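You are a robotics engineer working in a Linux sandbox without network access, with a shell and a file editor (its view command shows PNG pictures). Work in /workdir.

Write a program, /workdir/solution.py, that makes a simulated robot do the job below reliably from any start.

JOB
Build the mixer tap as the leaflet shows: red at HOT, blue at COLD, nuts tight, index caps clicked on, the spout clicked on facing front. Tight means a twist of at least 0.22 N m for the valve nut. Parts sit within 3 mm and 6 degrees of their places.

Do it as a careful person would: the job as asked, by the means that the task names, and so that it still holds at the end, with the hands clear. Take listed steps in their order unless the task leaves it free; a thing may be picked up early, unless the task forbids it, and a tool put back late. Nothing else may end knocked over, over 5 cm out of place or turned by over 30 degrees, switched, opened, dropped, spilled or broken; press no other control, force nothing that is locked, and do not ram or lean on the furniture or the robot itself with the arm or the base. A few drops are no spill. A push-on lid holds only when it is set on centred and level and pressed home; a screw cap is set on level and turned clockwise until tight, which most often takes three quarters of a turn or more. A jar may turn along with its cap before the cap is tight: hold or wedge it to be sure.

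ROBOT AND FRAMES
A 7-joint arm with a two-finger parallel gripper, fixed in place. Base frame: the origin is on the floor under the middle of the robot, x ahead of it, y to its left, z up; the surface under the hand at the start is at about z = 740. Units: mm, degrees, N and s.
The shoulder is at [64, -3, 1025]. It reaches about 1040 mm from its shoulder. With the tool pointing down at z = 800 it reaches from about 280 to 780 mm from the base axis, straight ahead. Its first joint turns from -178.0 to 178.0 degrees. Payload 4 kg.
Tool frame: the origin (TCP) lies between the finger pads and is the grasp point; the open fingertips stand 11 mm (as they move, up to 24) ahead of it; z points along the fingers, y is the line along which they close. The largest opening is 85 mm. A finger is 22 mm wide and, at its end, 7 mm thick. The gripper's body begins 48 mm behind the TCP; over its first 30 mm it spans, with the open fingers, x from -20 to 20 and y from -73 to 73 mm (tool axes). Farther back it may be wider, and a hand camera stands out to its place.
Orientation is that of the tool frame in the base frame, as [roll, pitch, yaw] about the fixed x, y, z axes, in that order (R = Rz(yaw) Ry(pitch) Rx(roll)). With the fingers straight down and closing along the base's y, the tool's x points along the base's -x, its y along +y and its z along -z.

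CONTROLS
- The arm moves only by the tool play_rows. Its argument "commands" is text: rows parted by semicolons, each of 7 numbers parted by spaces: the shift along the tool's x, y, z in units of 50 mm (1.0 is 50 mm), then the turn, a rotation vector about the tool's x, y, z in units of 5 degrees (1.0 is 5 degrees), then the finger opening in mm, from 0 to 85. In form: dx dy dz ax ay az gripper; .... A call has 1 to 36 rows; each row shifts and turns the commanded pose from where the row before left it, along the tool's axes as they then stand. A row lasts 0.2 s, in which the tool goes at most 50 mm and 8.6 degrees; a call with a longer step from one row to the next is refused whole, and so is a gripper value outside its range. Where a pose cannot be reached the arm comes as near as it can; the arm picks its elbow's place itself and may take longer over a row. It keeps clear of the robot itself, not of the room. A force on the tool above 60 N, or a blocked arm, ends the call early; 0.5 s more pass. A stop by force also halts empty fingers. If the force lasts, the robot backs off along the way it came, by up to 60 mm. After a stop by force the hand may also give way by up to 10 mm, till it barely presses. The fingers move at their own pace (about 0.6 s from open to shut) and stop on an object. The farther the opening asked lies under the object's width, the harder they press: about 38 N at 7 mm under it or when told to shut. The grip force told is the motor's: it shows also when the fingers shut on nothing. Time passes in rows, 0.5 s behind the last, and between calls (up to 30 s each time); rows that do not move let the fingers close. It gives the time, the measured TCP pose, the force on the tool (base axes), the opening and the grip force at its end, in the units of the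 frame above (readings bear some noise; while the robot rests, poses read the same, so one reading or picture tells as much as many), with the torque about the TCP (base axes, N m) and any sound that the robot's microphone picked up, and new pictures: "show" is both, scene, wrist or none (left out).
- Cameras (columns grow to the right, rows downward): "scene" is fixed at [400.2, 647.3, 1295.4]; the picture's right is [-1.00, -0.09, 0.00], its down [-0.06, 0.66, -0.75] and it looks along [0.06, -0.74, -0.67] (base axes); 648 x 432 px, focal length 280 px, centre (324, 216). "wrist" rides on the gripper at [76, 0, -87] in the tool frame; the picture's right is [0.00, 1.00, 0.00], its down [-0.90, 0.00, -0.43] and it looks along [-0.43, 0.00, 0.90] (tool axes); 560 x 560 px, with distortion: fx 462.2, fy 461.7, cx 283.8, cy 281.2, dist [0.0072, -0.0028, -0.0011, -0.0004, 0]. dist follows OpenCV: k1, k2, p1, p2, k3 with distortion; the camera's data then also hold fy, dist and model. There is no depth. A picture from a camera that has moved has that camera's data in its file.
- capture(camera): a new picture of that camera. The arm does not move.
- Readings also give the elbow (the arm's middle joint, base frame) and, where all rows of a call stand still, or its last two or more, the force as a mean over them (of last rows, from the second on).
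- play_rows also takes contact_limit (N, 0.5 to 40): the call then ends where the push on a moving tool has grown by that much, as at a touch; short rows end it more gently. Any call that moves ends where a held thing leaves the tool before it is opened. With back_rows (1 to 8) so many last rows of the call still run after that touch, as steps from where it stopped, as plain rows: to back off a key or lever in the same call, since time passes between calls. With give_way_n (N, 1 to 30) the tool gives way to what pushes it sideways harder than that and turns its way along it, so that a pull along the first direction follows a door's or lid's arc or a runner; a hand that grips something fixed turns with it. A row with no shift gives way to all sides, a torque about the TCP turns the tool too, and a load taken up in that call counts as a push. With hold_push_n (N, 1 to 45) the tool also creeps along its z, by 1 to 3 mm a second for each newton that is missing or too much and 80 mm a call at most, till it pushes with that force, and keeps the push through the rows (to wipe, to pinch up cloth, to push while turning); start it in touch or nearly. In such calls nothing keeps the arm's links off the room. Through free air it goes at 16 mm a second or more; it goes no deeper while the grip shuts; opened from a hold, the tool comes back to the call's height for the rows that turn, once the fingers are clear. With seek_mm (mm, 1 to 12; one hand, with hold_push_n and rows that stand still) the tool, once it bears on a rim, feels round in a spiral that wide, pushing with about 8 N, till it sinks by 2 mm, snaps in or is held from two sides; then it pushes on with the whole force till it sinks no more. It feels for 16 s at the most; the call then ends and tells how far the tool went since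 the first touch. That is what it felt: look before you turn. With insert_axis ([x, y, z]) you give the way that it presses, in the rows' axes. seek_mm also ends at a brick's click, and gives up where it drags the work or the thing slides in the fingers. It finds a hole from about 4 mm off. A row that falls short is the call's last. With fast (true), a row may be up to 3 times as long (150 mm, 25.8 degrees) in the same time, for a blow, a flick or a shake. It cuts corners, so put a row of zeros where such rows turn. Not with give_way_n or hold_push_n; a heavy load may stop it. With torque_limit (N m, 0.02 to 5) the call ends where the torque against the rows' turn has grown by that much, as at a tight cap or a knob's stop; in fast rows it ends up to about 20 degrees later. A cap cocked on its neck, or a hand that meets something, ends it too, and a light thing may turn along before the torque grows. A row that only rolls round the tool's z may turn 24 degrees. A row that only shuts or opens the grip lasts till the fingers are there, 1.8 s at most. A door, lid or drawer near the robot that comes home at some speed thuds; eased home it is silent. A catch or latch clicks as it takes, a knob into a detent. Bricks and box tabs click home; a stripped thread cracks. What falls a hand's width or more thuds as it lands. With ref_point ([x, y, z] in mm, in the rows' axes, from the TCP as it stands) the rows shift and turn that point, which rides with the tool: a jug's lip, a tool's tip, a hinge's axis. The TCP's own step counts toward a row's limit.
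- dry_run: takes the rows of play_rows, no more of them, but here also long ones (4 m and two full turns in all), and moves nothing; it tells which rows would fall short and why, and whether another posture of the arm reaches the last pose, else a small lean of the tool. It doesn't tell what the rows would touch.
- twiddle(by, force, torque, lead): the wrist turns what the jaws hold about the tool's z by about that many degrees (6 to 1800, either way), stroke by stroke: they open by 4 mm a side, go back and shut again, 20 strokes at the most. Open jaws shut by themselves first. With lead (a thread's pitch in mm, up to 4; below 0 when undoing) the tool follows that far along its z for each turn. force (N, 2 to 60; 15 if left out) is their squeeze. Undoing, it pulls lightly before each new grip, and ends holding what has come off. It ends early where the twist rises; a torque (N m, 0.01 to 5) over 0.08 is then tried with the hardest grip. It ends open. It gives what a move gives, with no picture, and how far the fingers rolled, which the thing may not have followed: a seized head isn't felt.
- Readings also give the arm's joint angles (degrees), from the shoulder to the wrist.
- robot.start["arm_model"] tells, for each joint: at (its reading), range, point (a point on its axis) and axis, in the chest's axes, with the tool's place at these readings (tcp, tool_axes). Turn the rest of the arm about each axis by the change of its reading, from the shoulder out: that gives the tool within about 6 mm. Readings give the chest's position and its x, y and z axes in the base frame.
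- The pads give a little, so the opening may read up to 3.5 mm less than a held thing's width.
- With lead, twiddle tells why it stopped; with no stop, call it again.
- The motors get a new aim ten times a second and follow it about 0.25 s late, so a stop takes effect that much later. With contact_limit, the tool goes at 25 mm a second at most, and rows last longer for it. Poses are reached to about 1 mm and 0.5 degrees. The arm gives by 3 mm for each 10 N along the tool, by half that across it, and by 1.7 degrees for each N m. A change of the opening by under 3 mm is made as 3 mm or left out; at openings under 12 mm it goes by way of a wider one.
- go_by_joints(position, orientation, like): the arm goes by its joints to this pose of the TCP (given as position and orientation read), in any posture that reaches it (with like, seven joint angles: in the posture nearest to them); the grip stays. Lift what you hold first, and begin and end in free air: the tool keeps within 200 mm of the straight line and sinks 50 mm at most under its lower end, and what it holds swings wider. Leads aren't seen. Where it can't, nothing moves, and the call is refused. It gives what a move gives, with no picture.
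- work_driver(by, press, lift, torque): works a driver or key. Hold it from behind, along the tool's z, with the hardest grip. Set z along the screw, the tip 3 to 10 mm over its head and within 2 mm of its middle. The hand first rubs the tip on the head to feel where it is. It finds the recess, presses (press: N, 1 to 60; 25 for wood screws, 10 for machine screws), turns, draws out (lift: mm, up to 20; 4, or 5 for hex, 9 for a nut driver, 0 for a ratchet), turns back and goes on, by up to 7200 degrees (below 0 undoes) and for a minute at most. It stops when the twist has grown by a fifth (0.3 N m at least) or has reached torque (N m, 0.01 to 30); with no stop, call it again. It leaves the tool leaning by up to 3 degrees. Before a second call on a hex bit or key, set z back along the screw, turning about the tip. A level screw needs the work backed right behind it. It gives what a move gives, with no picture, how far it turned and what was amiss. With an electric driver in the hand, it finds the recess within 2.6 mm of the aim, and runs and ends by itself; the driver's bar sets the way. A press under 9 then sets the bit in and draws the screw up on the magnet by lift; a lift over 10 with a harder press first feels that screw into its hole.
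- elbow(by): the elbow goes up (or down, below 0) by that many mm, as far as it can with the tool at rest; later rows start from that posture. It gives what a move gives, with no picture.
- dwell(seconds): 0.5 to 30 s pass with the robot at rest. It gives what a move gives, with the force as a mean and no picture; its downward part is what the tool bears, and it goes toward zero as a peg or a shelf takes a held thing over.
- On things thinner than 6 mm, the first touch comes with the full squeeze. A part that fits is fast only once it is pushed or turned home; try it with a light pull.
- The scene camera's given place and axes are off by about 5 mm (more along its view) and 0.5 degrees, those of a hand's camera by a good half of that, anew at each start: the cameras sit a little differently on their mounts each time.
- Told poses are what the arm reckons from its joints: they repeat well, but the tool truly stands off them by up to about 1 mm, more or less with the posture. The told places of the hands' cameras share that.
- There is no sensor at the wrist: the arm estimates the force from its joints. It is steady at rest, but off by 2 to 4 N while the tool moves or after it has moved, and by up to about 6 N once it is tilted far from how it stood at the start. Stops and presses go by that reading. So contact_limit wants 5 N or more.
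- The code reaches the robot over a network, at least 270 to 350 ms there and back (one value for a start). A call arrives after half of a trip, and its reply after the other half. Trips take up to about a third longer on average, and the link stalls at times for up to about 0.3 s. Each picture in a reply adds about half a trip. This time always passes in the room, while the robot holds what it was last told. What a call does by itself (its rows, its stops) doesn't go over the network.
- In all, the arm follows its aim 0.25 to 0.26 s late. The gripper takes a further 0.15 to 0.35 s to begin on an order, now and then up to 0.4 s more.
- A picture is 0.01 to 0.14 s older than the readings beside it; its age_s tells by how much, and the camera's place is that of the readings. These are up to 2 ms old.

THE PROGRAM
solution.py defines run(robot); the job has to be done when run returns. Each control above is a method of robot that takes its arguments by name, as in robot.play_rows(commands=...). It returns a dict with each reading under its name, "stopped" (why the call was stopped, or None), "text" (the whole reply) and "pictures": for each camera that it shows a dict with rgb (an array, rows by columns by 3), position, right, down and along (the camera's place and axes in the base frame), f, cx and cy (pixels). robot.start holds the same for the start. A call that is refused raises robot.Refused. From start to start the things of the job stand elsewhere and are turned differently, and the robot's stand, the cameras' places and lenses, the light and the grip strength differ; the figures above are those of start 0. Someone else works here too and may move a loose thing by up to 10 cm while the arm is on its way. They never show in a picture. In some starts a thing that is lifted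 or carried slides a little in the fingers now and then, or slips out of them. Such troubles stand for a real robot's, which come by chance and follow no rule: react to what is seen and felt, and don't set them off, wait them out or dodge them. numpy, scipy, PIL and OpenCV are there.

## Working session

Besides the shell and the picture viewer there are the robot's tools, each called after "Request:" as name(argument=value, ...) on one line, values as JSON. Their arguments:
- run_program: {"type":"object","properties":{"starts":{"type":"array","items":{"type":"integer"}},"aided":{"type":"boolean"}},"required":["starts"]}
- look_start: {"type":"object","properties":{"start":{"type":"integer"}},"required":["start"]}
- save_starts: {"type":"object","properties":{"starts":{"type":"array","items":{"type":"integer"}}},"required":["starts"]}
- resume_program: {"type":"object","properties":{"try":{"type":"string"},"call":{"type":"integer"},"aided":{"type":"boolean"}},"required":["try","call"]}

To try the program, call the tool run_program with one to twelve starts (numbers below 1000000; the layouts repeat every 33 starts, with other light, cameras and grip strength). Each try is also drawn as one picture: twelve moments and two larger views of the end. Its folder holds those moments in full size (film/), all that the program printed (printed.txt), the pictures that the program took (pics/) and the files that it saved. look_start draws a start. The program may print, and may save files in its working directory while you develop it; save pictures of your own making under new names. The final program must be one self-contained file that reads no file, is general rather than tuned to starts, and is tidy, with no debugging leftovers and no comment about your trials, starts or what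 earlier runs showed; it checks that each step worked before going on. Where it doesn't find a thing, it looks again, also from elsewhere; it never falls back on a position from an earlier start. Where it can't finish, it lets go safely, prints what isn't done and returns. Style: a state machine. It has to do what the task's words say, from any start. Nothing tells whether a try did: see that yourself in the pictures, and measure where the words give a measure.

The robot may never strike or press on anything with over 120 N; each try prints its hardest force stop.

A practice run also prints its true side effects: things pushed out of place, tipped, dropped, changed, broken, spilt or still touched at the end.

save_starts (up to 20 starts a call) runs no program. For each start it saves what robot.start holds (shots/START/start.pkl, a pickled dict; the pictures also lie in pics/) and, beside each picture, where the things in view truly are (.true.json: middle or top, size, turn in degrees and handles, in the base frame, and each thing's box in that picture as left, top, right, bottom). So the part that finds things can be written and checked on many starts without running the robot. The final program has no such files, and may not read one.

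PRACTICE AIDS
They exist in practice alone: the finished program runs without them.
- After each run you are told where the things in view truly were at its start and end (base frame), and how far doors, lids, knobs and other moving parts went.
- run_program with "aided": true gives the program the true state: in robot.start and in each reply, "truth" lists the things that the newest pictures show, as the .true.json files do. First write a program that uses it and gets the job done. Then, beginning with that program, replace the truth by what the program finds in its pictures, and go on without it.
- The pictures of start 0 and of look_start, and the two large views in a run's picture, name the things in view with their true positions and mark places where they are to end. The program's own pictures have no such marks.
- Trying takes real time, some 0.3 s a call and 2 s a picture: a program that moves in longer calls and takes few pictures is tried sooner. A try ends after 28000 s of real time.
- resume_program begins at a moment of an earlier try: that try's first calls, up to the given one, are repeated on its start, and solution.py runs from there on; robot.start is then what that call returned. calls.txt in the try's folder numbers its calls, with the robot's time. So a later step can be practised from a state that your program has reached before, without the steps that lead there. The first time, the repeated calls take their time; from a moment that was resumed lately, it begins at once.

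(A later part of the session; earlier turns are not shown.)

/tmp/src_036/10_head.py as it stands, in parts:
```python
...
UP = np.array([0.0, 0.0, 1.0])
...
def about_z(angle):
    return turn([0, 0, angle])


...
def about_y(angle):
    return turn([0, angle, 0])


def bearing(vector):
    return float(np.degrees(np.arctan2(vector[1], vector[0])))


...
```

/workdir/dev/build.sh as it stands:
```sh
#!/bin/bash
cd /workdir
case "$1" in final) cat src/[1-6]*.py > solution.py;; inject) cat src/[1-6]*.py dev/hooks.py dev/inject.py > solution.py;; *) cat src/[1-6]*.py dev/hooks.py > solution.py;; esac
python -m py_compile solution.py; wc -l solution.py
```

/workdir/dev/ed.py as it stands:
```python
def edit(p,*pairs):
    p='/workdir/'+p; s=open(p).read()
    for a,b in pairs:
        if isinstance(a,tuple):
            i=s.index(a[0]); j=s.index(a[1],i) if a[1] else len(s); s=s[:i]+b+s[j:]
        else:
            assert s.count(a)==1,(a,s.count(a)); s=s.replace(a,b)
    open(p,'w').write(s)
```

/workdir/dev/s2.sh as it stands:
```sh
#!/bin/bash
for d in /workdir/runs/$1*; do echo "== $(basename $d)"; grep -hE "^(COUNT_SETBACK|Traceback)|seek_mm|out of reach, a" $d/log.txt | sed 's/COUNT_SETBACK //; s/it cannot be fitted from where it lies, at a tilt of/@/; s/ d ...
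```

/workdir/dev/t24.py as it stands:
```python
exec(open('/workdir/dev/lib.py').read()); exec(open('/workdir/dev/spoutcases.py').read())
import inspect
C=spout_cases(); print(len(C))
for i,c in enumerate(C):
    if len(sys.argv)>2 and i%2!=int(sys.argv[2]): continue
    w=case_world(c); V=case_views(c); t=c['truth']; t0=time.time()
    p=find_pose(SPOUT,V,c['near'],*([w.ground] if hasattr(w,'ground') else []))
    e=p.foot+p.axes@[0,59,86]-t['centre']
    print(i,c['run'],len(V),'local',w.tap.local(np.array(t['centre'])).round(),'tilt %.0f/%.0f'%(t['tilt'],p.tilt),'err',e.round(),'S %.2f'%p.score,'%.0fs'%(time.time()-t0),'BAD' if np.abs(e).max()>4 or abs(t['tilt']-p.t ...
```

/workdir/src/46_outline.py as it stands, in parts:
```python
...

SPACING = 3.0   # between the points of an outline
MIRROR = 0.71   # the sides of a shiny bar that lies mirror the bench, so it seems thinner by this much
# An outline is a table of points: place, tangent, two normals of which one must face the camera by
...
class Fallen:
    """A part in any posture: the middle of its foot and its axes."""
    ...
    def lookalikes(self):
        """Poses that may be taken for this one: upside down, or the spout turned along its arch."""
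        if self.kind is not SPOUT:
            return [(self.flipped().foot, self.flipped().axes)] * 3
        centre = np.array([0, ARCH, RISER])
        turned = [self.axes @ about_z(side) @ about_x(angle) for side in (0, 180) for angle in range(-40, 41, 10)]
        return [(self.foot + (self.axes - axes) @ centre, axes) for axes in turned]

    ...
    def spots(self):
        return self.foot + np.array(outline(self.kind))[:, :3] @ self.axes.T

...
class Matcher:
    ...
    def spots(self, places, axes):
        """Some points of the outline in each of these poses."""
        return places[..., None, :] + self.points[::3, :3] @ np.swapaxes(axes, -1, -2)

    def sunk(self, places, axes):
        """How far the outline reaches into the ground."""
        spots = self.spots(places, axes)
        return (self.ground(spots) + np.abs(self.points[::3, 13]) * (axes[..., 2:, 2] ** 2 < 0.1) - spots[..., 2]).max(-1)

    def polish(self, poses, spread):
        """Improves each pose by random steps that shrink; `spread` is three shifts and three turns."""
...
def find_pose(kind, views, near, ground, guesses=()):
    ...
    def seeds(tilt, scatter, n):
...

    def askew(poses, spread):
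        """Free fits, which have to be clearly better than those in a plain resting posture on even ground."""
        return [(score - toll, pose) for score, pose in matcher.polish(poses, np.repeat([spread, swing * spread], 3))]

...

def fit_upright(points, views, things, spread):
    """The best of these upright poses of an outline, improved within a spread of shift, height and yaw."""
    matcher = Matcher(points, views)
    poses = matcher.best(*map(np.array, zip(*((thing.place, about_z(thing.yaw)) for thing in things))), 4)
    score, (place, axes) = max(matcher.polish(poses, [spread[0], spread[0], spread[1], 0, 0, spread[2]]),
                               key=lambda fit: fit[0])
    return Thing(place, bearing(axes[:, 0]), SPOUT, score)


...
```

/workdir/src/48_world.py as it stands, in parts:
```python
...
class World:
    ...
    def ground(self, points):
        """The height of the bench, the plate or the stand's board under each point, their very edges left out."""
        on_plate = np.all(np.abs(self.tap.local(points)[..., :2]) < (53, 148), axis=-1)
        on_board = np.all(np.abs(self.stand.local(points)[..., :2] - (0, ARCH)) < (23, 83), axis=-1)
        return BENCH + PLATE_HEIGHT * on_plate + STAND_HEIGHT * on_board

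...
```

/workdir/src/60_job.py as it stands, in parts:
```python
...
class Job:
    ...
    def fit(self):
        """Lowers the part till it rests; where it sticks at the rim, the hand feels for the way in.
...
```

Request:
run_program(starts=[130,132,172,173,174,175], aided=true)

```text
start 130: the program ran to its end; ended at 3239 s after 1173 calls; force stops 0; side effects: none; picture: runs/037_start130/film.png
truly, at the start (base frame, mm): red valve middle [436.0, -3.0, 771.0], turned -169.0 degrees; valve shroud middle [362.0, 97.0, 753.0], turned 71.0 degrees; cross handle middle [696.0, 351.0, 750.0], turned 24.0 degrees; blue valve middle [789.0, -184.0, 771.0], turned -92.0 degrees; valve shroud middle [647.0, -431.0, 753.0], turned -136.0 degrees; cross handle middle [780.0, -282.0, 750.0], turned 93.0 degrees; bearing ring middle [474.0, 142.0, 744.0], turned -43.0 degrees; spout collar middle [556.0, -436.0, 747.0], turned 92.0 degrees; valve nut middle [733.0, 188.0, 748.0], turned -85.0 degrees; red index cap middle [457.0, 211.0, 747.0], turned -95.0 degrees; valve nut middle [481.0, -211.0, 748.0], turned 177.0 degrees; blue index cap middle [629.0, -307.0, 747.0], turned -70.0 degrees; swan neck spout middle [725.0, -96.0, 838.0], turned 180.0 degrees
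truly, at the end (base frame, mm): valve shroud middle [600.0, 59.0, 813.0], turned 53.0 degrees; cross handle middle [600.0, 60.0, 836.0], turned -2.0 degrees; valve shroud middle [599.0, -120.0, 813.0], turned -132.0 degrees; cross handle middle [600.0, -120.0, 836.0], turned 90.0 degrees; spout collar middle [601.0, -30.0, 815.0], turned 79.0 degrees; red index cap middle [600.0, 59.0, 855.0], turned -129.0 degrees; blue index cap middle [600.0, -121.0, 855.0], turned 2.0 degrees; swan neck spout middle [541.0, -30.0, 908.0], turned -90.0 degrees
calls 1169 sim 3238.6 real 1656 0 calls 1169 sim 3238.6 real 1656

start 132: the program ran to its end; ended at 3672 s after 1565 calls; force stops 0; side effects: tap index hot on the floor; picture: runs/037_start132/film.png
truly, at the start (base frame, mm): red valve middle [458.0, 119.0, 771.0], turned -128.0 degrees; valve shroud middle [424.0, 226.0, 753.0], turned 11.0 degrees; cross handle middle [429.0, 372.0, 750.0], turned 91.0 degrees; blue valve middle [471.0, -58.0, 771.0], turned -66.0 degrees; valve shroud middle [702.0, -152.0, 753.0], turned 119.0 degrees; cross handle middle [531.0, -302.0, 750.0], turned -68.0 degrees; bearing ring middle [502.0, 372.0, 744.0], turned 25.0 degrees; spout collar middle [677.0, -292.0, 747.0], turned 158.0 degrees; valve nut middle [706.0, 217.0, 748.0], turned -81.0 degrees; red index cap middle [593.0, 324.0, 747.0], turned 133.0 degrees; valve nut middle [625.0, -183.0, 748.0], turned -113.0 degrees; blue index cap middle [534.0, -125.0, 747.0], turned -47.0 degrees; swan neck spout middle [725.0, 4.0, 838.0], turned 180.0 degrees
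truly, at the end (base frame, mm): red valve middle [600.0, 160.0, 825.0], turned -128.0 degrees; valve shroud middle [600.0, 160.0, 813.0], turned 10.0 degrees; cross handle middle [601.0, 160.0, 836.0], turned 93.0 degrees; blue valve middle [600.0, -20.0, 825.0], turned 160.0 degrees; valve shroud middle [600.0, -20.0, 813.0], turned 84.0 degrees; cross handle middle [600.0, -20.0, 836.0], turned 177.0 degrees; bearing ring middle [502.0, 372.0, 744.0], turned 25.0 degrees; spout collar middle [678.0, -290.0, 747.0], turned 157.0 degrees; blue index cap middle [534.0, -125.0, 747.0], turned -47.0 degrees; swan neck spout middle [725.0, 4.0, 838.0], turned 180.0 degrees
Not done: red index cap (hot) 5 calls 1564 sim 3671.4 real 2086

start 172: the program ran to its end; ended at 1838 s after 752 calls; force stops 0; side effects: none; picture: runs/037_start172/film.png
truly, at the start (base frame, mm): red valve middle [450.0, -84.0, 771.0], turned -33.0 degrees; valve shroud middle [722.0, 217.0, 753.0], turned -84.0 degrees; cross handle middle [579.0, 370.0, 750.0], turned 121.0 degrees; blue valve middle [562.0, 165.0, 771.0], turned -108.0 degrees; valve shroud middle [492.0, -172.0, 753.0], turned 39.0 degrees; cross handle middle [331.0, -188.0, 750.0], turned 94.0 degrees; bearing ring middle [484.0, 260.0, 744.0], turned 33.0 degrees; spout collar middle [755.0, -359.0, 747.0], turned 137.0 degrees; valve nut middle [636.0, 169.0, 748.0], turned 13.0 degrees; red index cap middle [457.0, 100.0, 747.0], turned -164.0 degrees; valve nut middle [636.0, -246.0, 748.0], turned 178.0 degrees; blue index cap middle [567.0, -323.0, 747.0], turned -91.0 degrees; swan neck spout middle [725.0, -96.0, 838.0], turned 180.0 degrees
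truly, at the end (base frame, mm): valve shroud middle [600.0, -121.0, 813.0], turned -137.0 degrees; cross handle middle [600.0, -121.0, 836.0], turned 0.0 degrees; valve shroud middle [599.0, 59.0, 813.0], turned 97.0 degrees; cross handle middle [600.0, 59.0, 836.0], turned 180.0 degrees; spout collar middle [600.0, -31.0, 815.0], turned 103.0 degrees; red index cap middle [600.0, 60.0, 855.0], turned -171.0 degrees; blue index cap middle [600.0, -121.0, 855.0], turned -73.0 degrees; swan neck spout middle [541.0, -31.0, 908.0], turned -90.0 degrees
calls 751 sim 1838.1 real 986 0 calls 751 sim 1838.1 real 986

start 173: the program ran to its end; ended at 1783 s after 742 calls; force stops 0; side effects: none; picture: runs/037_start173/film.png
truly, at the start (base frame, mm): red valve middle [547.0, 104.0, 771.0], turned 72.0 degrees; valve shroud middle [497.0, 296.0, 753.0], turned 103.0 degrees; cross handle middle [697.0, 39.0, 750.0], turned -146.0 degrees; blue valve middle [454.0, -14.0, 771.0], turned 169.0 degrees; valve shroud middle [471.0, -199.0, 753.0], turned 99.0 degrees; cross handle middle [560.0, -407.0, 750.0], turned 136.0 degrees; bearing ring middle [703.0, -43.0, 744.0], turned -118.0 degrees; spout collar middle [348.0, -214.0, 747.0], turned -110.0 degrees; valve nut middle [635.0, 128.0, 748.0], turned 37.0 degrees; red index cap middle [612.0, 229.0, 747.0], turned -106.0 degrees; valve nut middle [661.0, -303.0, 748.0], turned -64.0 degrees; blue index cap middle [446.0, -311.0, 747.0], turned -106.0 degrees; swan neck spout middle [725.0, -146.0, 838.0], turned 180.0 degrees
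truly, at the end (base frame, mm): valve shroud middle [600.0, 10.0, 813.0], turned 95.0 degrees; cross handle middle [599.0, -170.0, 836.0], turned 180.0 degrees; valve shroud middle [600.0, -171.0, 813.0], turned 95.0 degrees; cross handle middle [599.0, 10.0, 836.0], turned 180.0 degrees; spout collar middle [600.0, -81.0, 815.0], turned -128.0 degrees; red index cap middle [600.0, 10.0, 855.0], turned -127.0 degrees; blue index cap middle [600.0, -170.0, 856.0], turned -85.0 degrees; swan neck spout middle [541.0, -80.0, 908.0], turned -90.0 degrees
calls 742 sim 1783.2 real 921 0 calls 742 sim 1783.2 real 921

start 174: the program ran to its end; ended at 3073 s after 1136 calls; force stops 0; side effects: none; picture: runs/037_start174/film.png
truly, at the start (base frame, mm): red valve middle [380.0, 408.0, 771.0], turned 80.0 degrees; valve shroud middle [592.0, 426.0, 753.0], turned 84.0 degrees; cross handle middle [415.0, 323.0, 750.0], turned 45.0 degrees; blue valve middle [456.0, -24.0, 771.0], turned -45.0 degrees; valve shroud middle [417.0, 72.0, 753.0], turned -1.0 degrees; cross handle middle [665.0, -205.0, 750.0], turned 12.0 degrees; bearing ring middle [666.0, 208.0, 744.0], turned 85.0 degrees; spout collar middle [776.0, -155.0, 747.0], turned -91.0 degrees; valve nut middle [591.0, 295.0, 748.0], turned -108.0 degrees; red index cap middle [368.0, 190.0, 747.0], turned -74.0 degrees; valve nut middle [599.0, -134.0, 748.0], turned -92.0 degrees; blue index cap middle [401.0, -89.0, 747.0], turned -70.0 degrees; swan neck spout middle [675.0, 4.0, 838.0], turned 180.0 degrees
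truly, at the end (base frame, mm): valve shroud middle [549.0, 160.0, 813.0], turned 76.0 degrees; cross handle middle [550.0, -19.0, 836.0], turned 0.0 degrees; valve shroud middle [550.0, -19.0, 813.0], turned -41.0 degrees; cross handle middle [550.0, 161.0, 836.0], turned -180.0 degrees; spout collar middle [550.0, 70.0, 815.0], turned -17.0 degrees; red index cap middle [550.0, 160.0, 855.0], turned -88.0 degrees; blue index cap middle [550.0, -20.0, 855.0], turned -25.0 degrees; swan neck spout middle [491.0, 69.0, 908.0], turned -89.0 degrees
calls 1133 sim 3073.2 real 1603 0 calls 1133 sim 3073.2 real 1603

start 175: the program ran to its end; ended at 3478 s after 1300 calls; force stops 0; side effects: none; picture: runs/037_start175/film.png
truly, at the start (base frame, mm): red valve middle [678.0, -173.0, 771.0], turned -65.0 degrees; valve shroud middle [443.0, 212.0, 753.0], turned 152.0 degrees; cross handle middle [373.0, 85.0, 750.0], turned 49.0 degrees; blue valve middle [359.0, -42.0, 771.0], turned 120.0 degrees; valve shroud middle [753.0, -340.0, 753.0], turned -156.0 degrees; cross handle middle [651.0, -287.0, 750.0], turned -48.0 degrees; bearing ring middle [604.0, 342.0, 744.0], turned 175.0 degrees; spout collar middle [418.0, -342.0, 747.0], turned 129.0 degrees; valve nut middle [575.0, 234.0, 748.0], turned -165.0 degrees; valve nut middle [477.0, -185.0, 748.0], turned -111.0 degrees; blue index cap middle [392.0, -133.0, 747.0], turned -79.0 degrees; swan neck spout middle [675.0, -46.0, 838.0], turned 180.0 degrees
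truly, at the end (base frame, mm): valve shroud middle [549.0, 110.0, 813.0], turned 150.0 degrees; cross handle middle [550.0, 110.0, 836.0], turned 90.0 degrees; valve shroud middle [549.0, -71.0, 813.0], turned -116.0 degrees; cross handle middle [550.0, -70.0, 836.0], turned -90.0 degrees; spout collar middle [550.0, 20.0, 815.0], turned -156.0 degrees; red index cap middle [550.0, 109.0, 855.0], turned -24.0 degrees; blue index cap middle [550.0, -70.0, 855.0], turned -77.0 degrees; swan neck spout middle [491.0, 20.0, 908.0], turned -90.0 degrees; leaflet middle [760.0, 273.0, 873.0], turned -92.0 degrees
calls 1294 sim 3477.6 real 1784 0 calls 1294 sim 3477.6 real 1784
```

```bash
cd /workdir && dev/s2.sh 037; grep -nE "^[A-Z]|TRUE red index|fallen|suspects" runs/037_start132/log.txt | grep -A60 "INJECT red index" | cut -c1-170 | head -70
```

```text
== 037_start130
 blue valve cold DROP | blue valve cold @ 87 | blue valve cold @ 90 | shroud hot DROP | blue cap cold DROP |2 blue cap cold @ 180 | blue cap cold @ 88 | blue cap cold it is nowhere to be seen | blue cap cold @ 180 | blue cap cold @ 86 | spout DROP | spout @ 92 | spout @ 89 | spout @ 92 | spout @ 89 | spout @ 92 |
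== 037_start132
 blue valve cold DROP | blue valve cold @ 89 | nut cold SLIP | handle cold DROP | handle cold @ 180 | handle cold SLIP | red cap hot DROP | red cap hot @ 180 | red cap hot SLIP |18 red cap hot it is nowhere to be seen |
== 037_start172
 handle hot the fingers closed to 0 mm, not on it | ring DROP | spout DROP | spout @ 93 | spout @ 92 |
== 037_start173
 nut hot DROP | handle hot DROP | spout DROP | spout @ 90 |
== 037_start174
 nut cold DROP | nut cold @ 180 | nut cold @ 92 | nut cold @ 180 | nut cold @ 92 | nut cold @ 180 | nut cold @ 90 | handle hot DROP | handle hot @ 180 | blue cap cold DROP | blue cap cold @ 95 | spout collar DROP | spout DROP | spout @ 94 | spout @ 92 |
== 037_start175
 red valve hot DROP | red valve hot @ 93 | blue valve cold DROP | blue valve cold @ 89 | nut hot DROP | nut hot @ 180 | nut hot @ 91 | handle hot DROP | handle hot @ 6 | blue cap cold DROP | blue cap cold @ 180 | blue cap cold the fingers closed to 0 mm, not on it | blue cap cold @ 180 | blue cap cold @ 85 | spout collar DROP | spout DROP |2 spout @ 92 |
860:INJECT red index cap [586.4, 290.2, 880.6]
861:SETBACK red index cap hot it was let go
862:      TRUE red index cap [508.0, 264.0, 747.0] yaw -105.0 tilt 180 [740.0, 755.0]
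865:COUNT_SETBACK red index cap hot it was let go
866:WITHDRAW red index cap hot
869:SEARCH red index cap hot
908:EXAMINE red index cap hot
909:   suspects [([508.6, 264.4, 747.7], 180, 0.18)]
924:COUNT_SETBACK red index cap hot it cannot be fitted from where it lies, at a tilt of 180 degrees
925:PICK_UP red index cap hot
926:   fallen [508.3, 263.8, 747.9] axis [0.0, -0.0, -1.0] S 0.19
935:SET_DOWN red index cap hot
938:SETBACK red index cap hot it slipped out of the fingers
939:      TRUE red index cap [90.0, 407.0, 332.0] yaw -161.0 tilt 106 [318.0, 346.0]
942:COUNT_SETBACK red index cap hot it slipped out of the fingers
943:WITHDRAW red index cap hot
945:SEARCH red index cap hot
985:EXAMINE red index cap hot
986:   suspects []
987:SETBACK red index cap hot it is nowhere to be seen
988:COUNT_SETBACK red index cap hot it is nowhere to be seen
989:WITHDRAW red index cap hot
991:SEARCH red index cap hot
1031:EXAMINE red index cap hot
1032:   suspects []
1033:SETBACK red index cap hot it is nowhere to be seen
1034:COUNT_SETBACK red index cap hot it is nowhere to be seen
1035:WITHDRAW red index cap hot
1037:SEARCH red index cap hot
1095:EXAMINE red index cap hot
1096:   suspects []
1097:SETBACK red index cap hot it is nowhere to be seen
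1098:COUNT_SETBACK red index cap hot it is nowhere to be seen
1099:WITHDRAW red index cap hot
1101:SEARCH red index cap hot
1140:EXAMINE red index cap hot
1141:   suspects []
1142:SETBACK red index cap hot it is nowhere to be seen
1143:COUNT_SETBACK red index cap hot it is nowhere to be seen
1144:WITHDRAW red index cap hot
1146:SEARCH red index cap hot
1186:EXAMINE red index cap hot
1187:   suspects []
1188:SETBACK red index cap hot it is nowhere to be seen
1189:COUNT_SETBACK red index cap hot it is nowhere to be seen
1190:WITHDRAW red index cap hot
1192:SEARCH red index cap hot
1250:EXAMINE red index cap hot
1251:   suspects []
1252:SETBACK red index cap hot it is nowhere to be seen
1253:COUNT_SETBACK red index cap hot it is nowhere to be seen
1254:WITHDRAW red index cap hot
1256:SEARCH red index cap hot
1295:EXAMINE red index cap hot
1296:   suspects []
1297:SETBACK red index cap hot it is nowhere to be seen
1298:COUNT_SETBACK red index cap hot it is nowhere to be seen
1299:WITHDRAW red index cap hot
1301:SEARCH red index cap hot
1341:EXAMINE red index cap hot
1342:   suspects []
```

```bash
cd /workdir && sed -n 925,941p runs/037_start132/log.txt | cut -c1-330; grep -nE "^[A-Z]|TRUE swan|fallen|hold lean" runs/037_start130/log.txt | grep -A60 "INJECT spout" | grep -vE "SETBACK spout middle it c|WITHDRAW|EXAMINE" | cut -c1-150 | head -60
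```

```text
PICK_UP red index cap hot
   fallen [508.3, 263.8, 747.9] axis [0.0, -0.0, -1.0] S 0.19
   #729 play t1831  aim [559.7, 246.3, 889.4] at [559.7, 246.4, 889.6] [179.9, -34.3, 160.6] F [-3.8, 2.1, -2.5] T [-0.1, -0.2, 0.08] g 32.3 q3 -1 
   #730 go_b t1836  aim [505.6, 513.6, 876.0] at [505.6, 513.6, 876.5] [-178.3, -38.3, 82.8] F [2.4, 2.7, -0.6] T [-0.19, 0.2, 0.38] g 32.3 q3 -3 
   #731 go_b t1840  aim [431.0, 262.2, 870.0] at [430.7, 262.0, 870.3] [-179.6, -39.2, 1.2] F [3.2, 2.1, 0.6] T [-0.18, 0.47, -0.08] g 32.3 q3 1 
   #732 play t1844 {'contact_limit': 14.0} aim [431.0, 262.2, 870.0] at [430.3, 262.4, 799.9] [-179.7, -39.1, 1.2] F [2.4, 0.4, -1.4] T [0.0, -0.09, 0.18] g 32.3 q3 -3 
   #733 play t1847 {'contact_limit': 14.0} aim [431.0, 262.2, 800.6] at [463.4, 262.5, 781.3] [179.8, -49.7, 1.1] F [1.2, 1.0, -0.2] T [0.05, -0.09, 0.23] g 32.3 q3 -3 
   #734 play t1850 {'contact_limit': 10.0} aim [463.5, 262.9, 781.8] at [495.8, 263.8, 762.5] [179.9, -59.9, 1.2] F [2.9, 1.1, -0.1] T [0.04, 0.23, 0.11] g 32.3 q3 0 
   #735 play t1851  aim [496.0, 263.6, 763.1] at [495.7, 263.7, 762.6] [179.9, -59.9, 1.2] F [2.7, 1.0, -0.2] T [0.09, 0.17, 0.1] g 18.8 q3 0 
   #736 play t1854  aim [496.0, 263.6, 763.1] at [495.6, 263.8, 807.7] [179.9, -59.9, 1.2] F [3.1, 2.3, 0.4] T [-0.01, 0.24, -0.12] g 18.8 q3 -0 
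SET_DOWN red index cap hot
   hold lean -120 [-0.4, -0.0, 14.7] [-90, 180]
   #737 play t1861 {'contact_limit': 14.0} aim [496.0, 263.6, 808.1] at [495.9, 263.7, 944.4] [179.9, -59.9, 1.1] F [3.3, 3.6, -1.5] T [-0.29, -0.14, -0.33] g 0.0 q3 3 heard: thud | stopped in row 15: the held thing left the tool; the commanded pose is now the measured one
SETBACK red index cap hot it slipped out of the fingers
      TRUE red index cap [90.0, 407.0, 332.0] yaw -161.0 tilt 106 [318.0, 346.0]
   #738 capture 186
   #739 capture 187
1255:INJECT spout [716.6, -149.7, 868.5]
1256:SETBACK spout middle it was let go
1257:      TRUE swan neck spout [842.0, -37.0, 752.0] yaw -49.0 tilt 92 [735.0, 770.0]
1261:COUNT_SETBACK spout middle it was let go
1265:SEARCH spout middle
1318:PICK_UP spout middle
1319:   fallen [791.4, -67.6, 756.4] axis [0.46, -0.89, -0.03] S 0.22
1326:SET_DOWN spout middle
1327:   hold lean 99 [-114.0, -57.6, -3.6] [90]
1342:      TRUE swan neck spout [557.0, 249.0, 752.0] yaw 4.0 tilt 92 [735.0, 770.0]
1352:PICK_UP spout middle
1353:   fallen [551.8, 189.8, 757.0] axis [0.99, -0.15, 0.02] S 0.19
1360:SET_DOWN spout middle
1361:   hold lean 99 [-2.0, -176.3, 14.1] [90]
1375:      TRUE swan neck spout [555.0, 273.0, 752.0] yaw -36.0 tilt 92 [735.0, 770.0]
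1385:PICK_UP spout middle
1386:   fallen [514.3, 230.4, 759.5] axis [0.67, -0.74, -0.04] S 0.16
1393:SET_DOWN spout middle
1394:   hold lean 99 [-100.6, -115.9, -0.8] [90]
1408:      TRUE swan neck spout [492.0, 366.0, 752.0] yaw -13.0 tilt 92 [735.0, 770.0]
1418:PICK_UP spout middle
1419:   fallen [469.8, 311.8, 757.3] axis [0.9, -0.44, 0.01] S 0.18
1426:SET_DOWN spout middle
1427:   hold lean 99 [-59.5, -159.4, 6.6] [90]
1441:      TRUE swan neck spout [476.0, 350.0, 752.0] yaw -39.0 tilt 92 [735.0, 770.0]
1450:PICK_UP spout middle
1451:   fallen [432.5, 310.5, 753.9] axis [0.62, -0.79, -0.03] S 0.18
1459:CARRY spout middle
1461:      TRUE swan neck spout [477.0, 350.0, 797.0] yaw -32.0 tilt 92 [779.0, 816.0]
1464:REFUSED go_by_joints it found no way there; nothing moved
1468:FIT spout middle
1470:      TRUE swan neck spout [542.0, -28.0, 966.0] yaw -91.0 tilt 1 [880.0, 1053.0]
1473:RELEASE spout middle
1477:CHECK_SPOUT spout middle
1483:      TRUE swan neck spout [538.0, -29.0, 907.0] yaw -91.0 tilt 3 [818.0, 997.0]
1488:AIM spout middle
1502:CHECK_SPOUT spout middle
1508:      TRUE swan neck spout [541.0, -30.0, 908.0] yaw -90.0 tilt 0 [822.0, 995.0]
1513:ADVANCE spout middle
1515:CHECK_HANDLE cross handle hot
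1520:ADVANCE cross handle hot
1522:CHECK_HANDLE cross handle cold
1528:ADVANCE cross handle cold
1530:FINISH 
```

```bash
cd /workdir && python - <<'EOF'
exec(open('/workdir/dev/ed.py').read())
edit('src/46_outline.py',
(("    def askew(poses, spread):", "def fit_upright"), '''    def even(pose):
        return np.ptp(ground(matcher.spots(*pose))) == 0

    def plain(poses, scatter=0):
        """Fits in a resting posture, which is less likely on uneven ground."""
        spread = [3, 3, 0.1 + 0.4 * spout, scatter, scatter, 3 * swing]
        return [(score - toll * (not even(pose)), pose) for score, pose in matcher.polish(poses, spread)]

    def askew(poses, spread):
        """Free fits, which have to be clearly better."""
        return [(score - toll, pose) for score, pose in matcher.polish(poses, np.repeat([spread, swing * spread], 3))]

    def best():
        return max(fits, key=lambda fit: fit[0])

    for tilt, scatter, n in [(SPOUT_LYING, 0, 20000)] if spout else [(0, 0, 1500), (180, 0, 1500), (92, 2, 15000)]:
        fits += plain(seeds(tilt, scatter, n), scatter)
    free = seeds(90, 15, 20000) if spout else seeds(90, 50, 12000)
    fits += askew([*free, *(pose for _, pose in fits[::3]), *guesses], 3)
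    fits += askew(Fallen(kind, *best()[1]).lookalikes(), 1.5)
    place, axes = best()[1]
    if spout and abs(axes[2, 0]) > 0.99 and even((place, axes)):     # there it can only lie flat
        flat = about_z(bearing(axes[:, 2])) @ about_y(SPOUT_LYING) @ about_z(180 * (axes[2, 0] > 0))
        fits = plain([(place + matcher.sunk(place, flat) * UP, flat)] * 3)
    return Fallen(kind, *best()[1], best()[0])


'''),
("MIRROR = 0.71 ", "SPOUT_LYING = 91.7      # the tilt of the spout's riser when it lies flat\nMIRROR = 0.71 "),
("        return (self.ground(spots) + np.abs(self.points[::3, 13]) * (axes[..., 2:, 2] ** 2 < 0.1) - spots[..., 2]).max(-1)\n",
 "        girth = np.abs(self.points[::3, 13]) * (np.abs(axes[..., 2:, 2]) < 0.3)     # of its bars, where they lie\n"
 "        return (self.ground(spots) + girth - spots[..., 2]).max(-1)\n"))
s=open('/workdir/src/46_outline.py').read()
s=s.replace("SPACING = 3.0   # between","SPACING = 3.0           # between").replace("MIRROR = 0.71   # the","MIRROR = 0.71           # the")
open('/workdir/src/46_outline.py','w').write(s)
EOF
export OMP_NUM_THREADS=1 OPENBLAS_NUM_THREADS=1; (python dev/t24.py a 0 > /tmp/a0 & python dev/t24.py a 1 > /tmp/a1; wait); sort -n /tmp/a0 /tmp/a1 > /tmp/new24; grep BAD /tmp/new24; grep -E " 1[123]\.\]" /tmp/new24 | cut -d' ' -f1,3- | sed 's/local.*tilt//' | paste - - ; awk 'length>120' src/*.py
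```

```text
1 025_start92 2 local [ 84. -20.  60.] tilt 71/70 err [ 13.   2. -15.] S 0.08 6s BAD
36 031_start127 3 local [142.  -9.  18.] tilt 94/95 err [ 4.  2. -2.] S 0.12 8s BAD
51 033_start133 3 local [136.  -3.  18.] tilt 91/93 err [1. 2. 5.] S 0.11 8s BAD
54 033_start143 2 local [219.  77.  14.] tilt 93/92 err [ 5. -4. -3.] S 0.12 6s BAD
2 3  92/92 err [2. 1. 0.] S 0.22 8s 	3 4  92/92 err [1. 0. 1.] S 0.16 10s 
7 2  92/92 err [ 2.  0. -1.] S 0.22 6s 	8 2  92/92 err [ 2.  0. -1.] S 0.22 6s 
9 4  92/92 err [0. 0. 1.] S 0.20 10s 	11 2  92/92 err [ 1.  3. -1.] S 0.23 6s 
14 2  92/92 err [ 2. -1.  1.] S 0.26 6s 	15 3  92/92 err [ 3. -3. -1.] S 0.18 8s 
16 4  92/92 err [ 1. -1.  1.] S 0.17 10s 	17 4  92/92 err [-1.  2. -1.] S 0.19 11s 
18 4  92/92 err [ 1. -1.  1.] S 0.17 10s 	19 2  92/92 err [ 0. -3.  2.] S 0.22 6s 
23 4  92/92 err [-1.  2. -1.] S 0.19 11s 	24 2  92/92 err [ 1. -0.  2.] S 0.22 6s 
25 4  92/92 err [1. 1. 1.] S 0.22 11s 	27 4  92/92 err [-0.  0.  1.] S 0.19 11s 
28 2  92/92 err [ 2. -3. -0.] S 0.22 7s 	29 4  92/92 err [ 1. -3. -1.] S 0.22 10s 
30 3  92/92 err [ 4. -2. -0.] S 0.15 8s 	31 4  92/92 err [ 1. -1.  2.] S 0.24 11s 
33 4  92/92 err [ 1.  0. -1.] S 0.17 11s 	35 4  92/92 err [ 1. -0.  1.] S 0.19 11s 
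37 3  92/92 err [2. 1. 2.] S 0.21 9s 	39 4  92/92 err [ 1. -1.  1.] S 0.24 11s 
40 4  92/92 err [ 1. -0.  1.] S 0.24 11s 	41 4  92/92 err [ 1. -1.  1.] S 0.23 11s 
43 4  92/92 err [ 0. -1.  2.] S 0.26 11s 	44 2  92/92 err [-0. -2.  1.] S 0.27 6s 
46 4  92/92 err [ 2. -2.  1.] S 0.20 11s 	47 2  92/92 err [1. 1. 0.] S 0.29 6s 
49 4  92/92 err [-1. -1.  2.] S 0.22 10s 	52 4  92/92 err [-3.  1. -0.] S 0.20 10s 
53 2  92/92 err [ 4.  0. -1.] S 0.17 6s 	55 4  92/92 err [ 2.  2. -0.] S 0.17 10s 
```

```bash
cd /workdir && dev/build.sh inject && sed -i 's/^CHANCE = .*/CHANCE = dict(valve=0, nut=0, shroud=0, handle=0, cap=0, ring=0, collar=0, spout=1)/' solution.py
```

```text
2144 solution.py
```

Request:
run_program(starts=[176,177,178,179,180,181,182,183], aided=true)

```text
start 176: the program ran to its end; ended at 1696 s after 695 calls; force stops 0; side effects: none; picture: runs/038_start176/film.png
truly, at the start (base frame, mm): red valve middle [683.0, 216.0, 771.0], turned -24.0 degrees; valve shroud middle [718.0, 394.0, 753.0], turned -2.0 degrees; cross handle middle [397.0, 43.0, 750.0], turned 159.0 degrees; blue valve middle [447.0, 116.0, 771.0], turned -157.0 degrees; valve shroud middle [789.0, 14.0, 753.0], turned -122.0 degrees; cross handle middle [494.0, -104.0, 750.0], turned 116.0 degrees; bearing ring middle [601.0, 434.0, 744.0], turned 79.0 degrees; spout collar middle [677.0, -271.0, 747.0], turned -59.0 degrees; valve nut middle [646.0, 281.0, 748.0], turned -104.0 degrees; red index cap middle [524.0, 337.0, 747.0], turned -85.0 degrees; valve nut middle [608.0, -153.0, 748.0], turned 159.0 degrees; blue index cap middle [563.0, -240.0, 747.0], turned 115.0 degrees; swan neck spout middle [725.0, 4.0, 838.0], turned -180.0 degrees
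truly, at the end (base frame, mm): valve shroud middle [600.0, 159.0, 813.0], turned 2.0 degrees; cross handle middle [600.0, -20.0, 836.0], turned 90.0 degrees; valve shroud middle [599.0, -19.0, 813.0], turned -170.0 degrees; cross handle middle [601.0, 160.0, 836.0], turned -180.0 degrees; spout collar middle [601.0, 70.0, 815.0], turned 18.0 degrees; red index cap middle [600.0, 160.0, 855.0], turned -105.0 degrees; blue index cap middle [600.0, -20.0, 855.0], turned 138.0 degrees; swan neck spout middle [541.0, 70.0, 908.0], turned -90.0 degrees
calls 694 sim 1695.8 real 1111 0 calls 694 sim 1695.8 real 1111

start 177: the program ran to its end; ended at 1705 s after 700 calls; force stops 0; side effects: none; picture: runs/038_start177/film.png
truly, at the start (base frame, mm): red valve middle [569.0, 397.0, 771.0], turned 126.0 degrees; valve shroud middle [601.0, 302.0, 753.0], turned 101.0 degrees; cross handle middle [388.0, 363.0, 750.0], turned 32.0 degrees; blue valve middle [424.0, 20.0, 771.0], turned -72.0 degrees; valve shroud middle [320.0, -64.0, 753.0], turned 148.0 degrees; cross handle middle [738.0, -215.0, 750.0], turned 41.0 degrees; bearing ring middle [415.0, 75.0, 744.0], turned 27.0 degrees; spout collar middle [475.0, -328.0, 747.0], turned -122.0 degrees; valve nut middle [549.0, 221.0, 748.0], turned -115.0 degrees; red index cap middle [380.0, 184.0, 747.0], turned -120.0 degrees; valve nut middle [424.0, -121.0, 748.0], turned 43.0 degrees; blue index cap middle [424.0, -195.0, 747.0], turned -88.0 degrees; swan neck spout middle [675.0, -46.0, 838.0], turned -180.0 degrees
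truly, at the end (base frame, mm): valve shroud middle [551.0, 110.0, 813.0], turned 107.0 degrees; cross handle middle [550.0, -71.0, 836.0], turned -180.0 degrees; valve shroud middle [549.0, -70.0, 813.0], turned 130.0 degrees; cross handle middle [551.0, 110.0, 836.0], turned 90.0 degrees; spout collar middle [551.0, 20.0, 815.0], turned -30.0 degrees; red index cap middle [550.0, 110.0, 855.0], turned -138.0 degrees; blue index cap middle [550.0, -71.0, 855.0], turned -68.0 degrees; swan neck spout middle [488.0, 29.0, 907.0], turned -98.0 degrees
Not done: spout (middle) 1 calls 699 sim 1704.4 real 1039

start 178: the program ran to its end; ended at 1397 s after 570 calls; force stops 0; side effects: none; picture: runs/038_start178/film.png
truly, at the start (base frame, mm): red valve middle [697.0, -103.0, 771.0], turned -102.0 degrees; valve shroud middle [497.0, -24.0, 753.0], turned 23.0 degrees; cross handle middle [761.0, 54.0, 750.0], turned 4.0 degrees; blue valve middle [435.0, -377.0, 771.0], turned 129.0 degrees; valve shroud middle [452.0, -236.0, 753.0], turned -63.0 degrees; cross handle middle [688.0, -535.0, 750.0], turned -164.0 degrees; bearing ring middle [769.0, 150.0, 744.0], turned 6.0 degrees; spout collar middle [786.0, -572.0, 747.0], turned -68.0 degrees; valve nut middle [622.0, -14.0, 748.0], turned -126.0 degrees; red index cap middle [662.0, 71.0, 747.0], turned -65.0 degrees; valve nut middle [519.0, -463.0, 748.0], turned 20.0 degrees; blue index cap middle [619.0, -436.0, 747.0], turned 37.0 degrees; swan neck spout middle [725.0, -296.0, 838.0], turned 180.0 degrees
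truly, at the end (base frame, mm): valve shroud middle [600.0, -321.0, 813.0], turned -5.0 degrees; cross handle middle [600.0, -141.0, 836.0], turned 0.0 degrees; valve shroud middle [600.0, -141.0, 813.0], turned -60.0 degrees; cross handle middle [601.0, -321.0, 836.0], turned -90.0 degrees; spout collar middle [600.0, -231.0, 815.0], turned -27.0 degrees; red index cap middle [600.0, -140.0, 855.0], turned -86.0 degrees; swan neck spout middle [647.0, -349.0, 769.0], turned 174.0 degrees; leaflet middle [909.0, -118.0, 873.0], turned -88.0 degrees
Not done: spout (middle) 1 calls 570 sim 1397.2 real 2552

start 179: the program ran to its end; ended at 1506 s after 621 calls; force stops 0; side effects: none; picture: runs/038_start179/film.png
truly, at the start (base frame, mm): red valve middle [730.0, -13.0, 771.0], turned 60.0 degrees; valve shroud middle [461.0, 236.0, 753.0], turned 126.0 degrees; cross handle middle [513.0, 100.0, 750.0], turned -70.0 degrees; blue valve middle [495.0, -109.0, 771.0], turned -52.0 degrees; valve shroud middle [547.0, -490.0, 753.0], turned 149.0 degrees; cross handle middle [475.0, -276.0, 750.0], turned -38.0 degrees; bearing ring middle [620.0, 248.0, 744.0], turned 46.0 degrees; spout collar middle [660.0, -355.0, 747.0], turned 20.0 degrees; valve nut middle [713.0, 168.0, 748.0], turned 114.0 degrees; red index cap middle [431.0, 72.0, 747.0], turned -59.0 degrees; valve nut middle [594.0, -280.0, 748.0], turned -120.0 degrees; blue index cap middle [583.0, -368.0, 747.0], turned -99.0 degrees; swan neck spout middle [725.0, -146.0, 838.0], turned -180.0 degrees
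truly, at the end (base frame, mm): valve shroud middle [600.0, 10.0, 813.0], turned 122.0 degrees; cross handle middle [600.0, 10.0, 836.0], turned 0.0 degrees; valve shroud middle [600.0, -170.0, 813.0], turned 164.0 degrees; cross handle middle [601.0, -170.0, 836.0], turned -90.0 degrees; spout collar middle [600.0, -80.0, 815.0], turned -5.0 degrees; red index cap middle [601.0, 10.0, 855.0], turned -69.0 degrees; blue index cap middle [600.0, -170.0, 855.0], turned -81.0 degrees; swan neck spout middle [541.0, -81.0, 908.0], turned -89.0 degrees
calls 620 sim 1506.1 real 1021 0 calls 620 sim 1506.1 real 1021

start 180: the program ran to its end; ended at 1723 s after 665 calls; force stops 0; side effects: none; picture: runs/038_start180/film.png
truly, at the start (base frame, mm): red valve middle [678.0, 310.0, 771.0], turned -96.0 degrees; valve shroud middle [790.0, 146.0, 753.0], turned 146.0 degrees; cross handle middle [603.0, 296.0, 750.0], turned 109.0 degrees; blue valve middle [505.0, -46.0, 771.0], turned -42.0 degrees; valve shroud middle [486.0, -156.0, 753.0], turned 28.0 degrees; cross handle middle [592.0, -370.0, 750.0], turned 63.0 degrees; bearing ring middle [767.0, 39.0, 744.0], turned -157.0 degrees; spout collar middle [912.0, -224.0, 747.0], turned 155.0 degrees; valve nut middle [649.0, 166.0, 748.0], turned -77.0 degrees; red index cap middle [583.0, 177.0, 747.0], turned -111.0 degrees; valve nut middle [689.0, -256.0, 748.0], turned -148.0 degrees; blue index cap middle [658.0, -321.0, 747.0], turned -75.0 degrees; swan neck spout middle [775.0, -96.0, 838.0], turned 180.0 degrees
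truly, at the end (base frame, mm): valve shroud middle [649.0, -121.0, 813.0], turned 104.0 degrees; cross handle middle [650.0, 59.0, 836.0], turned 90.0 degrees; valve shroud middle [649.0, 59.0, 813.0], turned 79.0 degrees; cross handle middle [650.0, -121.0, 836.0], turned 90.0 degrees; spout collar middle [650.0, -31.0, 815.0], turned 83.0 degrees; red index cap middle [650.0, 60.0, 855.0], turned -123.0 degrees; blue index cap middle [650.0, -121.0, 855.0], turned -59.0 degrees; swan neck spout middle [591.0, -30.0, 908.0], turned -90.0 degrees
calls 665 sim 1723.2 real 1072 0 calls 665 sim 1723.2 real 1072

start 181: the program ran to its end; ended at 1520 s after 621 calls; force stops 0; side effects: none; picture: runs/038_start181/film.png
truly, at the start (base frame, mm): red valve middle [517.0, 289.0, 771.0], turned -18.0 degrees; valve shroud middle [728.0, 250.0, 753.0], turned -132.0 degrees; cross handle middle [714.0, 339.0, 750.0], turned -79.0 degrees; blue valve middle [864.0, -112.0, 771.0], turned 75.0 degrees; valve shroud middle [417.0, -86.0, 753.0], turned 61.0 degrees; cross handle middle [472.0, 128.0, 750.0], turned -40.0 degrees; bearing ring middle [749.0, 153.0, 744.0], turned -82.0 degrees; spout collar middle [717.0, -308.0, 747.0], turned 27.0 degrees; valve nut middle [600.0, 303.0, 748.0], turned 52.0 degrees; red index cap middle [474.0, 231.0, 747.0], turned -171.0 degrees; valve nut middle [493.0, -171.0, 748.0], turned -79.0 degrees; blue index cap middle [580.0, -158.0, 747.0], turned -85.0 degrees; swan neck spout middle [725.0, 4.0, 838.0], turned 180.0 degrees
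truly, at the end (base frame, mm): valve shroud middle [600.0, -21.0, 813.0], turned 153.0 degrees; cross handle middle [600.0, -20.0, 836.0], turned 180.0 degrees; valve shroud middle [600.0, 159.0, 813.0], turned 104.0 degrees; cross handle middle [601.0, 159.0, 836.0], turned 0.0 degrees; spout collar middle [600.0, 69.0, 815.0], turned 105.0 degrees; red index cap middle [601.0, 160.0, 855.0], turned 176.0 degrees; blue index cap middle [600.0, -20.0, 855.0], turned -70.0 degrees; swan neck spout middle [541.0, 69.0, 908.0], turned -89.0 degrees
calls 621 sim 1519.8 real 997 0 calls 621 sim 1519.8 real 997

start 182: the program ran to its end; ended at 1488 s after 614 calls; force stops 0; side effects: none; picture: runs/038_start182/film.png
truly, at the start (base frame, mm): red valve middle [481.0, -88.0, 771.0], turned -162.0 degrees; valve shroud middle [441.0, -25.0, 753.0], turned 11.0 degrees; cross handle middle [556.0, 319.0, 750.0], turned 142.0 degrees; blue valve middle [650.0, -365.0, 771.0], turned 145.0 degrees; valve shroud middle [827.0, -99.0, 753.0], turned 120.0 degrees; cross handle middle [418.0, -352.0, 750.0], turned 84.0 degrees; bearing ring middle [712.0, 44.0, 744.0], turned -176.0 degrees; spout collar middle [439.0, -212.0, 747.0], turned 57.0 degrees; valve nut middle [662.0, 169.0, 748.0], turned -112.0 degrees; red index cap middle [568.0, 167.0, 747.0], turned 8.0 degrees; valve nut middle [678.0, -244.0, 748.0], turned -50.0 degrees; blue index cap middle [506.0, -240.0, 747.0], turned -58.0 degrees; swan neck spout middle [725.0, -96.0, 838.0], turned 180.0 degrees
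truly, at the end (base frame, mm): valve shroud middle [600.0, 59.0, 813.0], turned 47.0 degrees; cross handle middle [600.0, -120.0, 836.0], turned 90.0 degrees; valve shroud middle [600.0, -120.0, 813.0], turned 122.0 degrees; cross handle middle [600.0, 60.0, 836.0], turned 178.0 degrees; spout collar middle [600.0, -31.0, 815.0], turned 31.0 degrees; red index cap middle [599.0, 59.0, 855.0], turned -49.0 degrees; blue index cap middle [600.0, -120.0, 855.0], turned -42.0 degrees; swan neck spout middle [541.0, -30.0, 908.0], turned -90.0 degrees
calls 613 sim 1488.0 real 873 0 calls 613 sim 1488.0 real 873

start 183: the program ran to its end; ended at 1557 s after 611 calls; force stops 0; side effects: none; picture: runs/038_start183/film.png
truly, at the start (base frame, mm): red valve middle [568.0, 157.0, 771.0], turned 127.0 degrees; valve shroud middle [716.0, 87.0, 753.0], turned 94.0 degrees; cross handle middle [663.0, 278.0, 750.0], turned -48.0 degrees; blue valve middle [457.0, 37.0, 771.0], turned 175.0 degrees; valve shroud middle [808.0, -307.0, 753.0], turned 166.0 degrees; cross handle middle [660.0, -346.0, 750.0], turned 166.0 degrees; bearing ring middle [759.0, 349.0, 744.0], turned 172.0 degrees; spout collar middle [439.0, -298.0, 747.0], turned 145.0 degrees; valve nut middle [725.0, 171.0, 748.0], turned -108.0 degrees; red index cap middle [454.0, 174.0, 747.0], turned -101.0 degrees; valve nut middle [632.0, -257.0, 748.0], turned -110.0 degrees; blue index cap middle [523.0, -300.0, 747.0], turned -54.0 degrees; swan neck spout middle [725.0, -96.0, 838.0], turned 180.0 degrees
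truly, at the end (base frame, mm): valve shroud middle [600.0, 61.0, 813.0], turned 118.0 degrees; cross handle middle [600.0, 60.0, 836.0], turned 0.0 degrees; valve shroud middle [601.0, -119.0, 813.0], turned -158.0 degrees; cross handle middle [600.0, -119.0, 836.0], turned -180.0 degrees; spout collar middle [600.0, -30.0, 815.0], turned 128.0 degrees; red index cap middle [601.0, 60.0, 855.0], turned -118.0 degrees; blue index cap middle [600.0, -120.0, 855.0], turned -34.0 degrees; swan neck spout middle [541.0, -32.0, 908.0], turned -88.0 degrees
calls 611 sim 1556.7 real 998 0 calls 611 sim 1556.7 real 998
```

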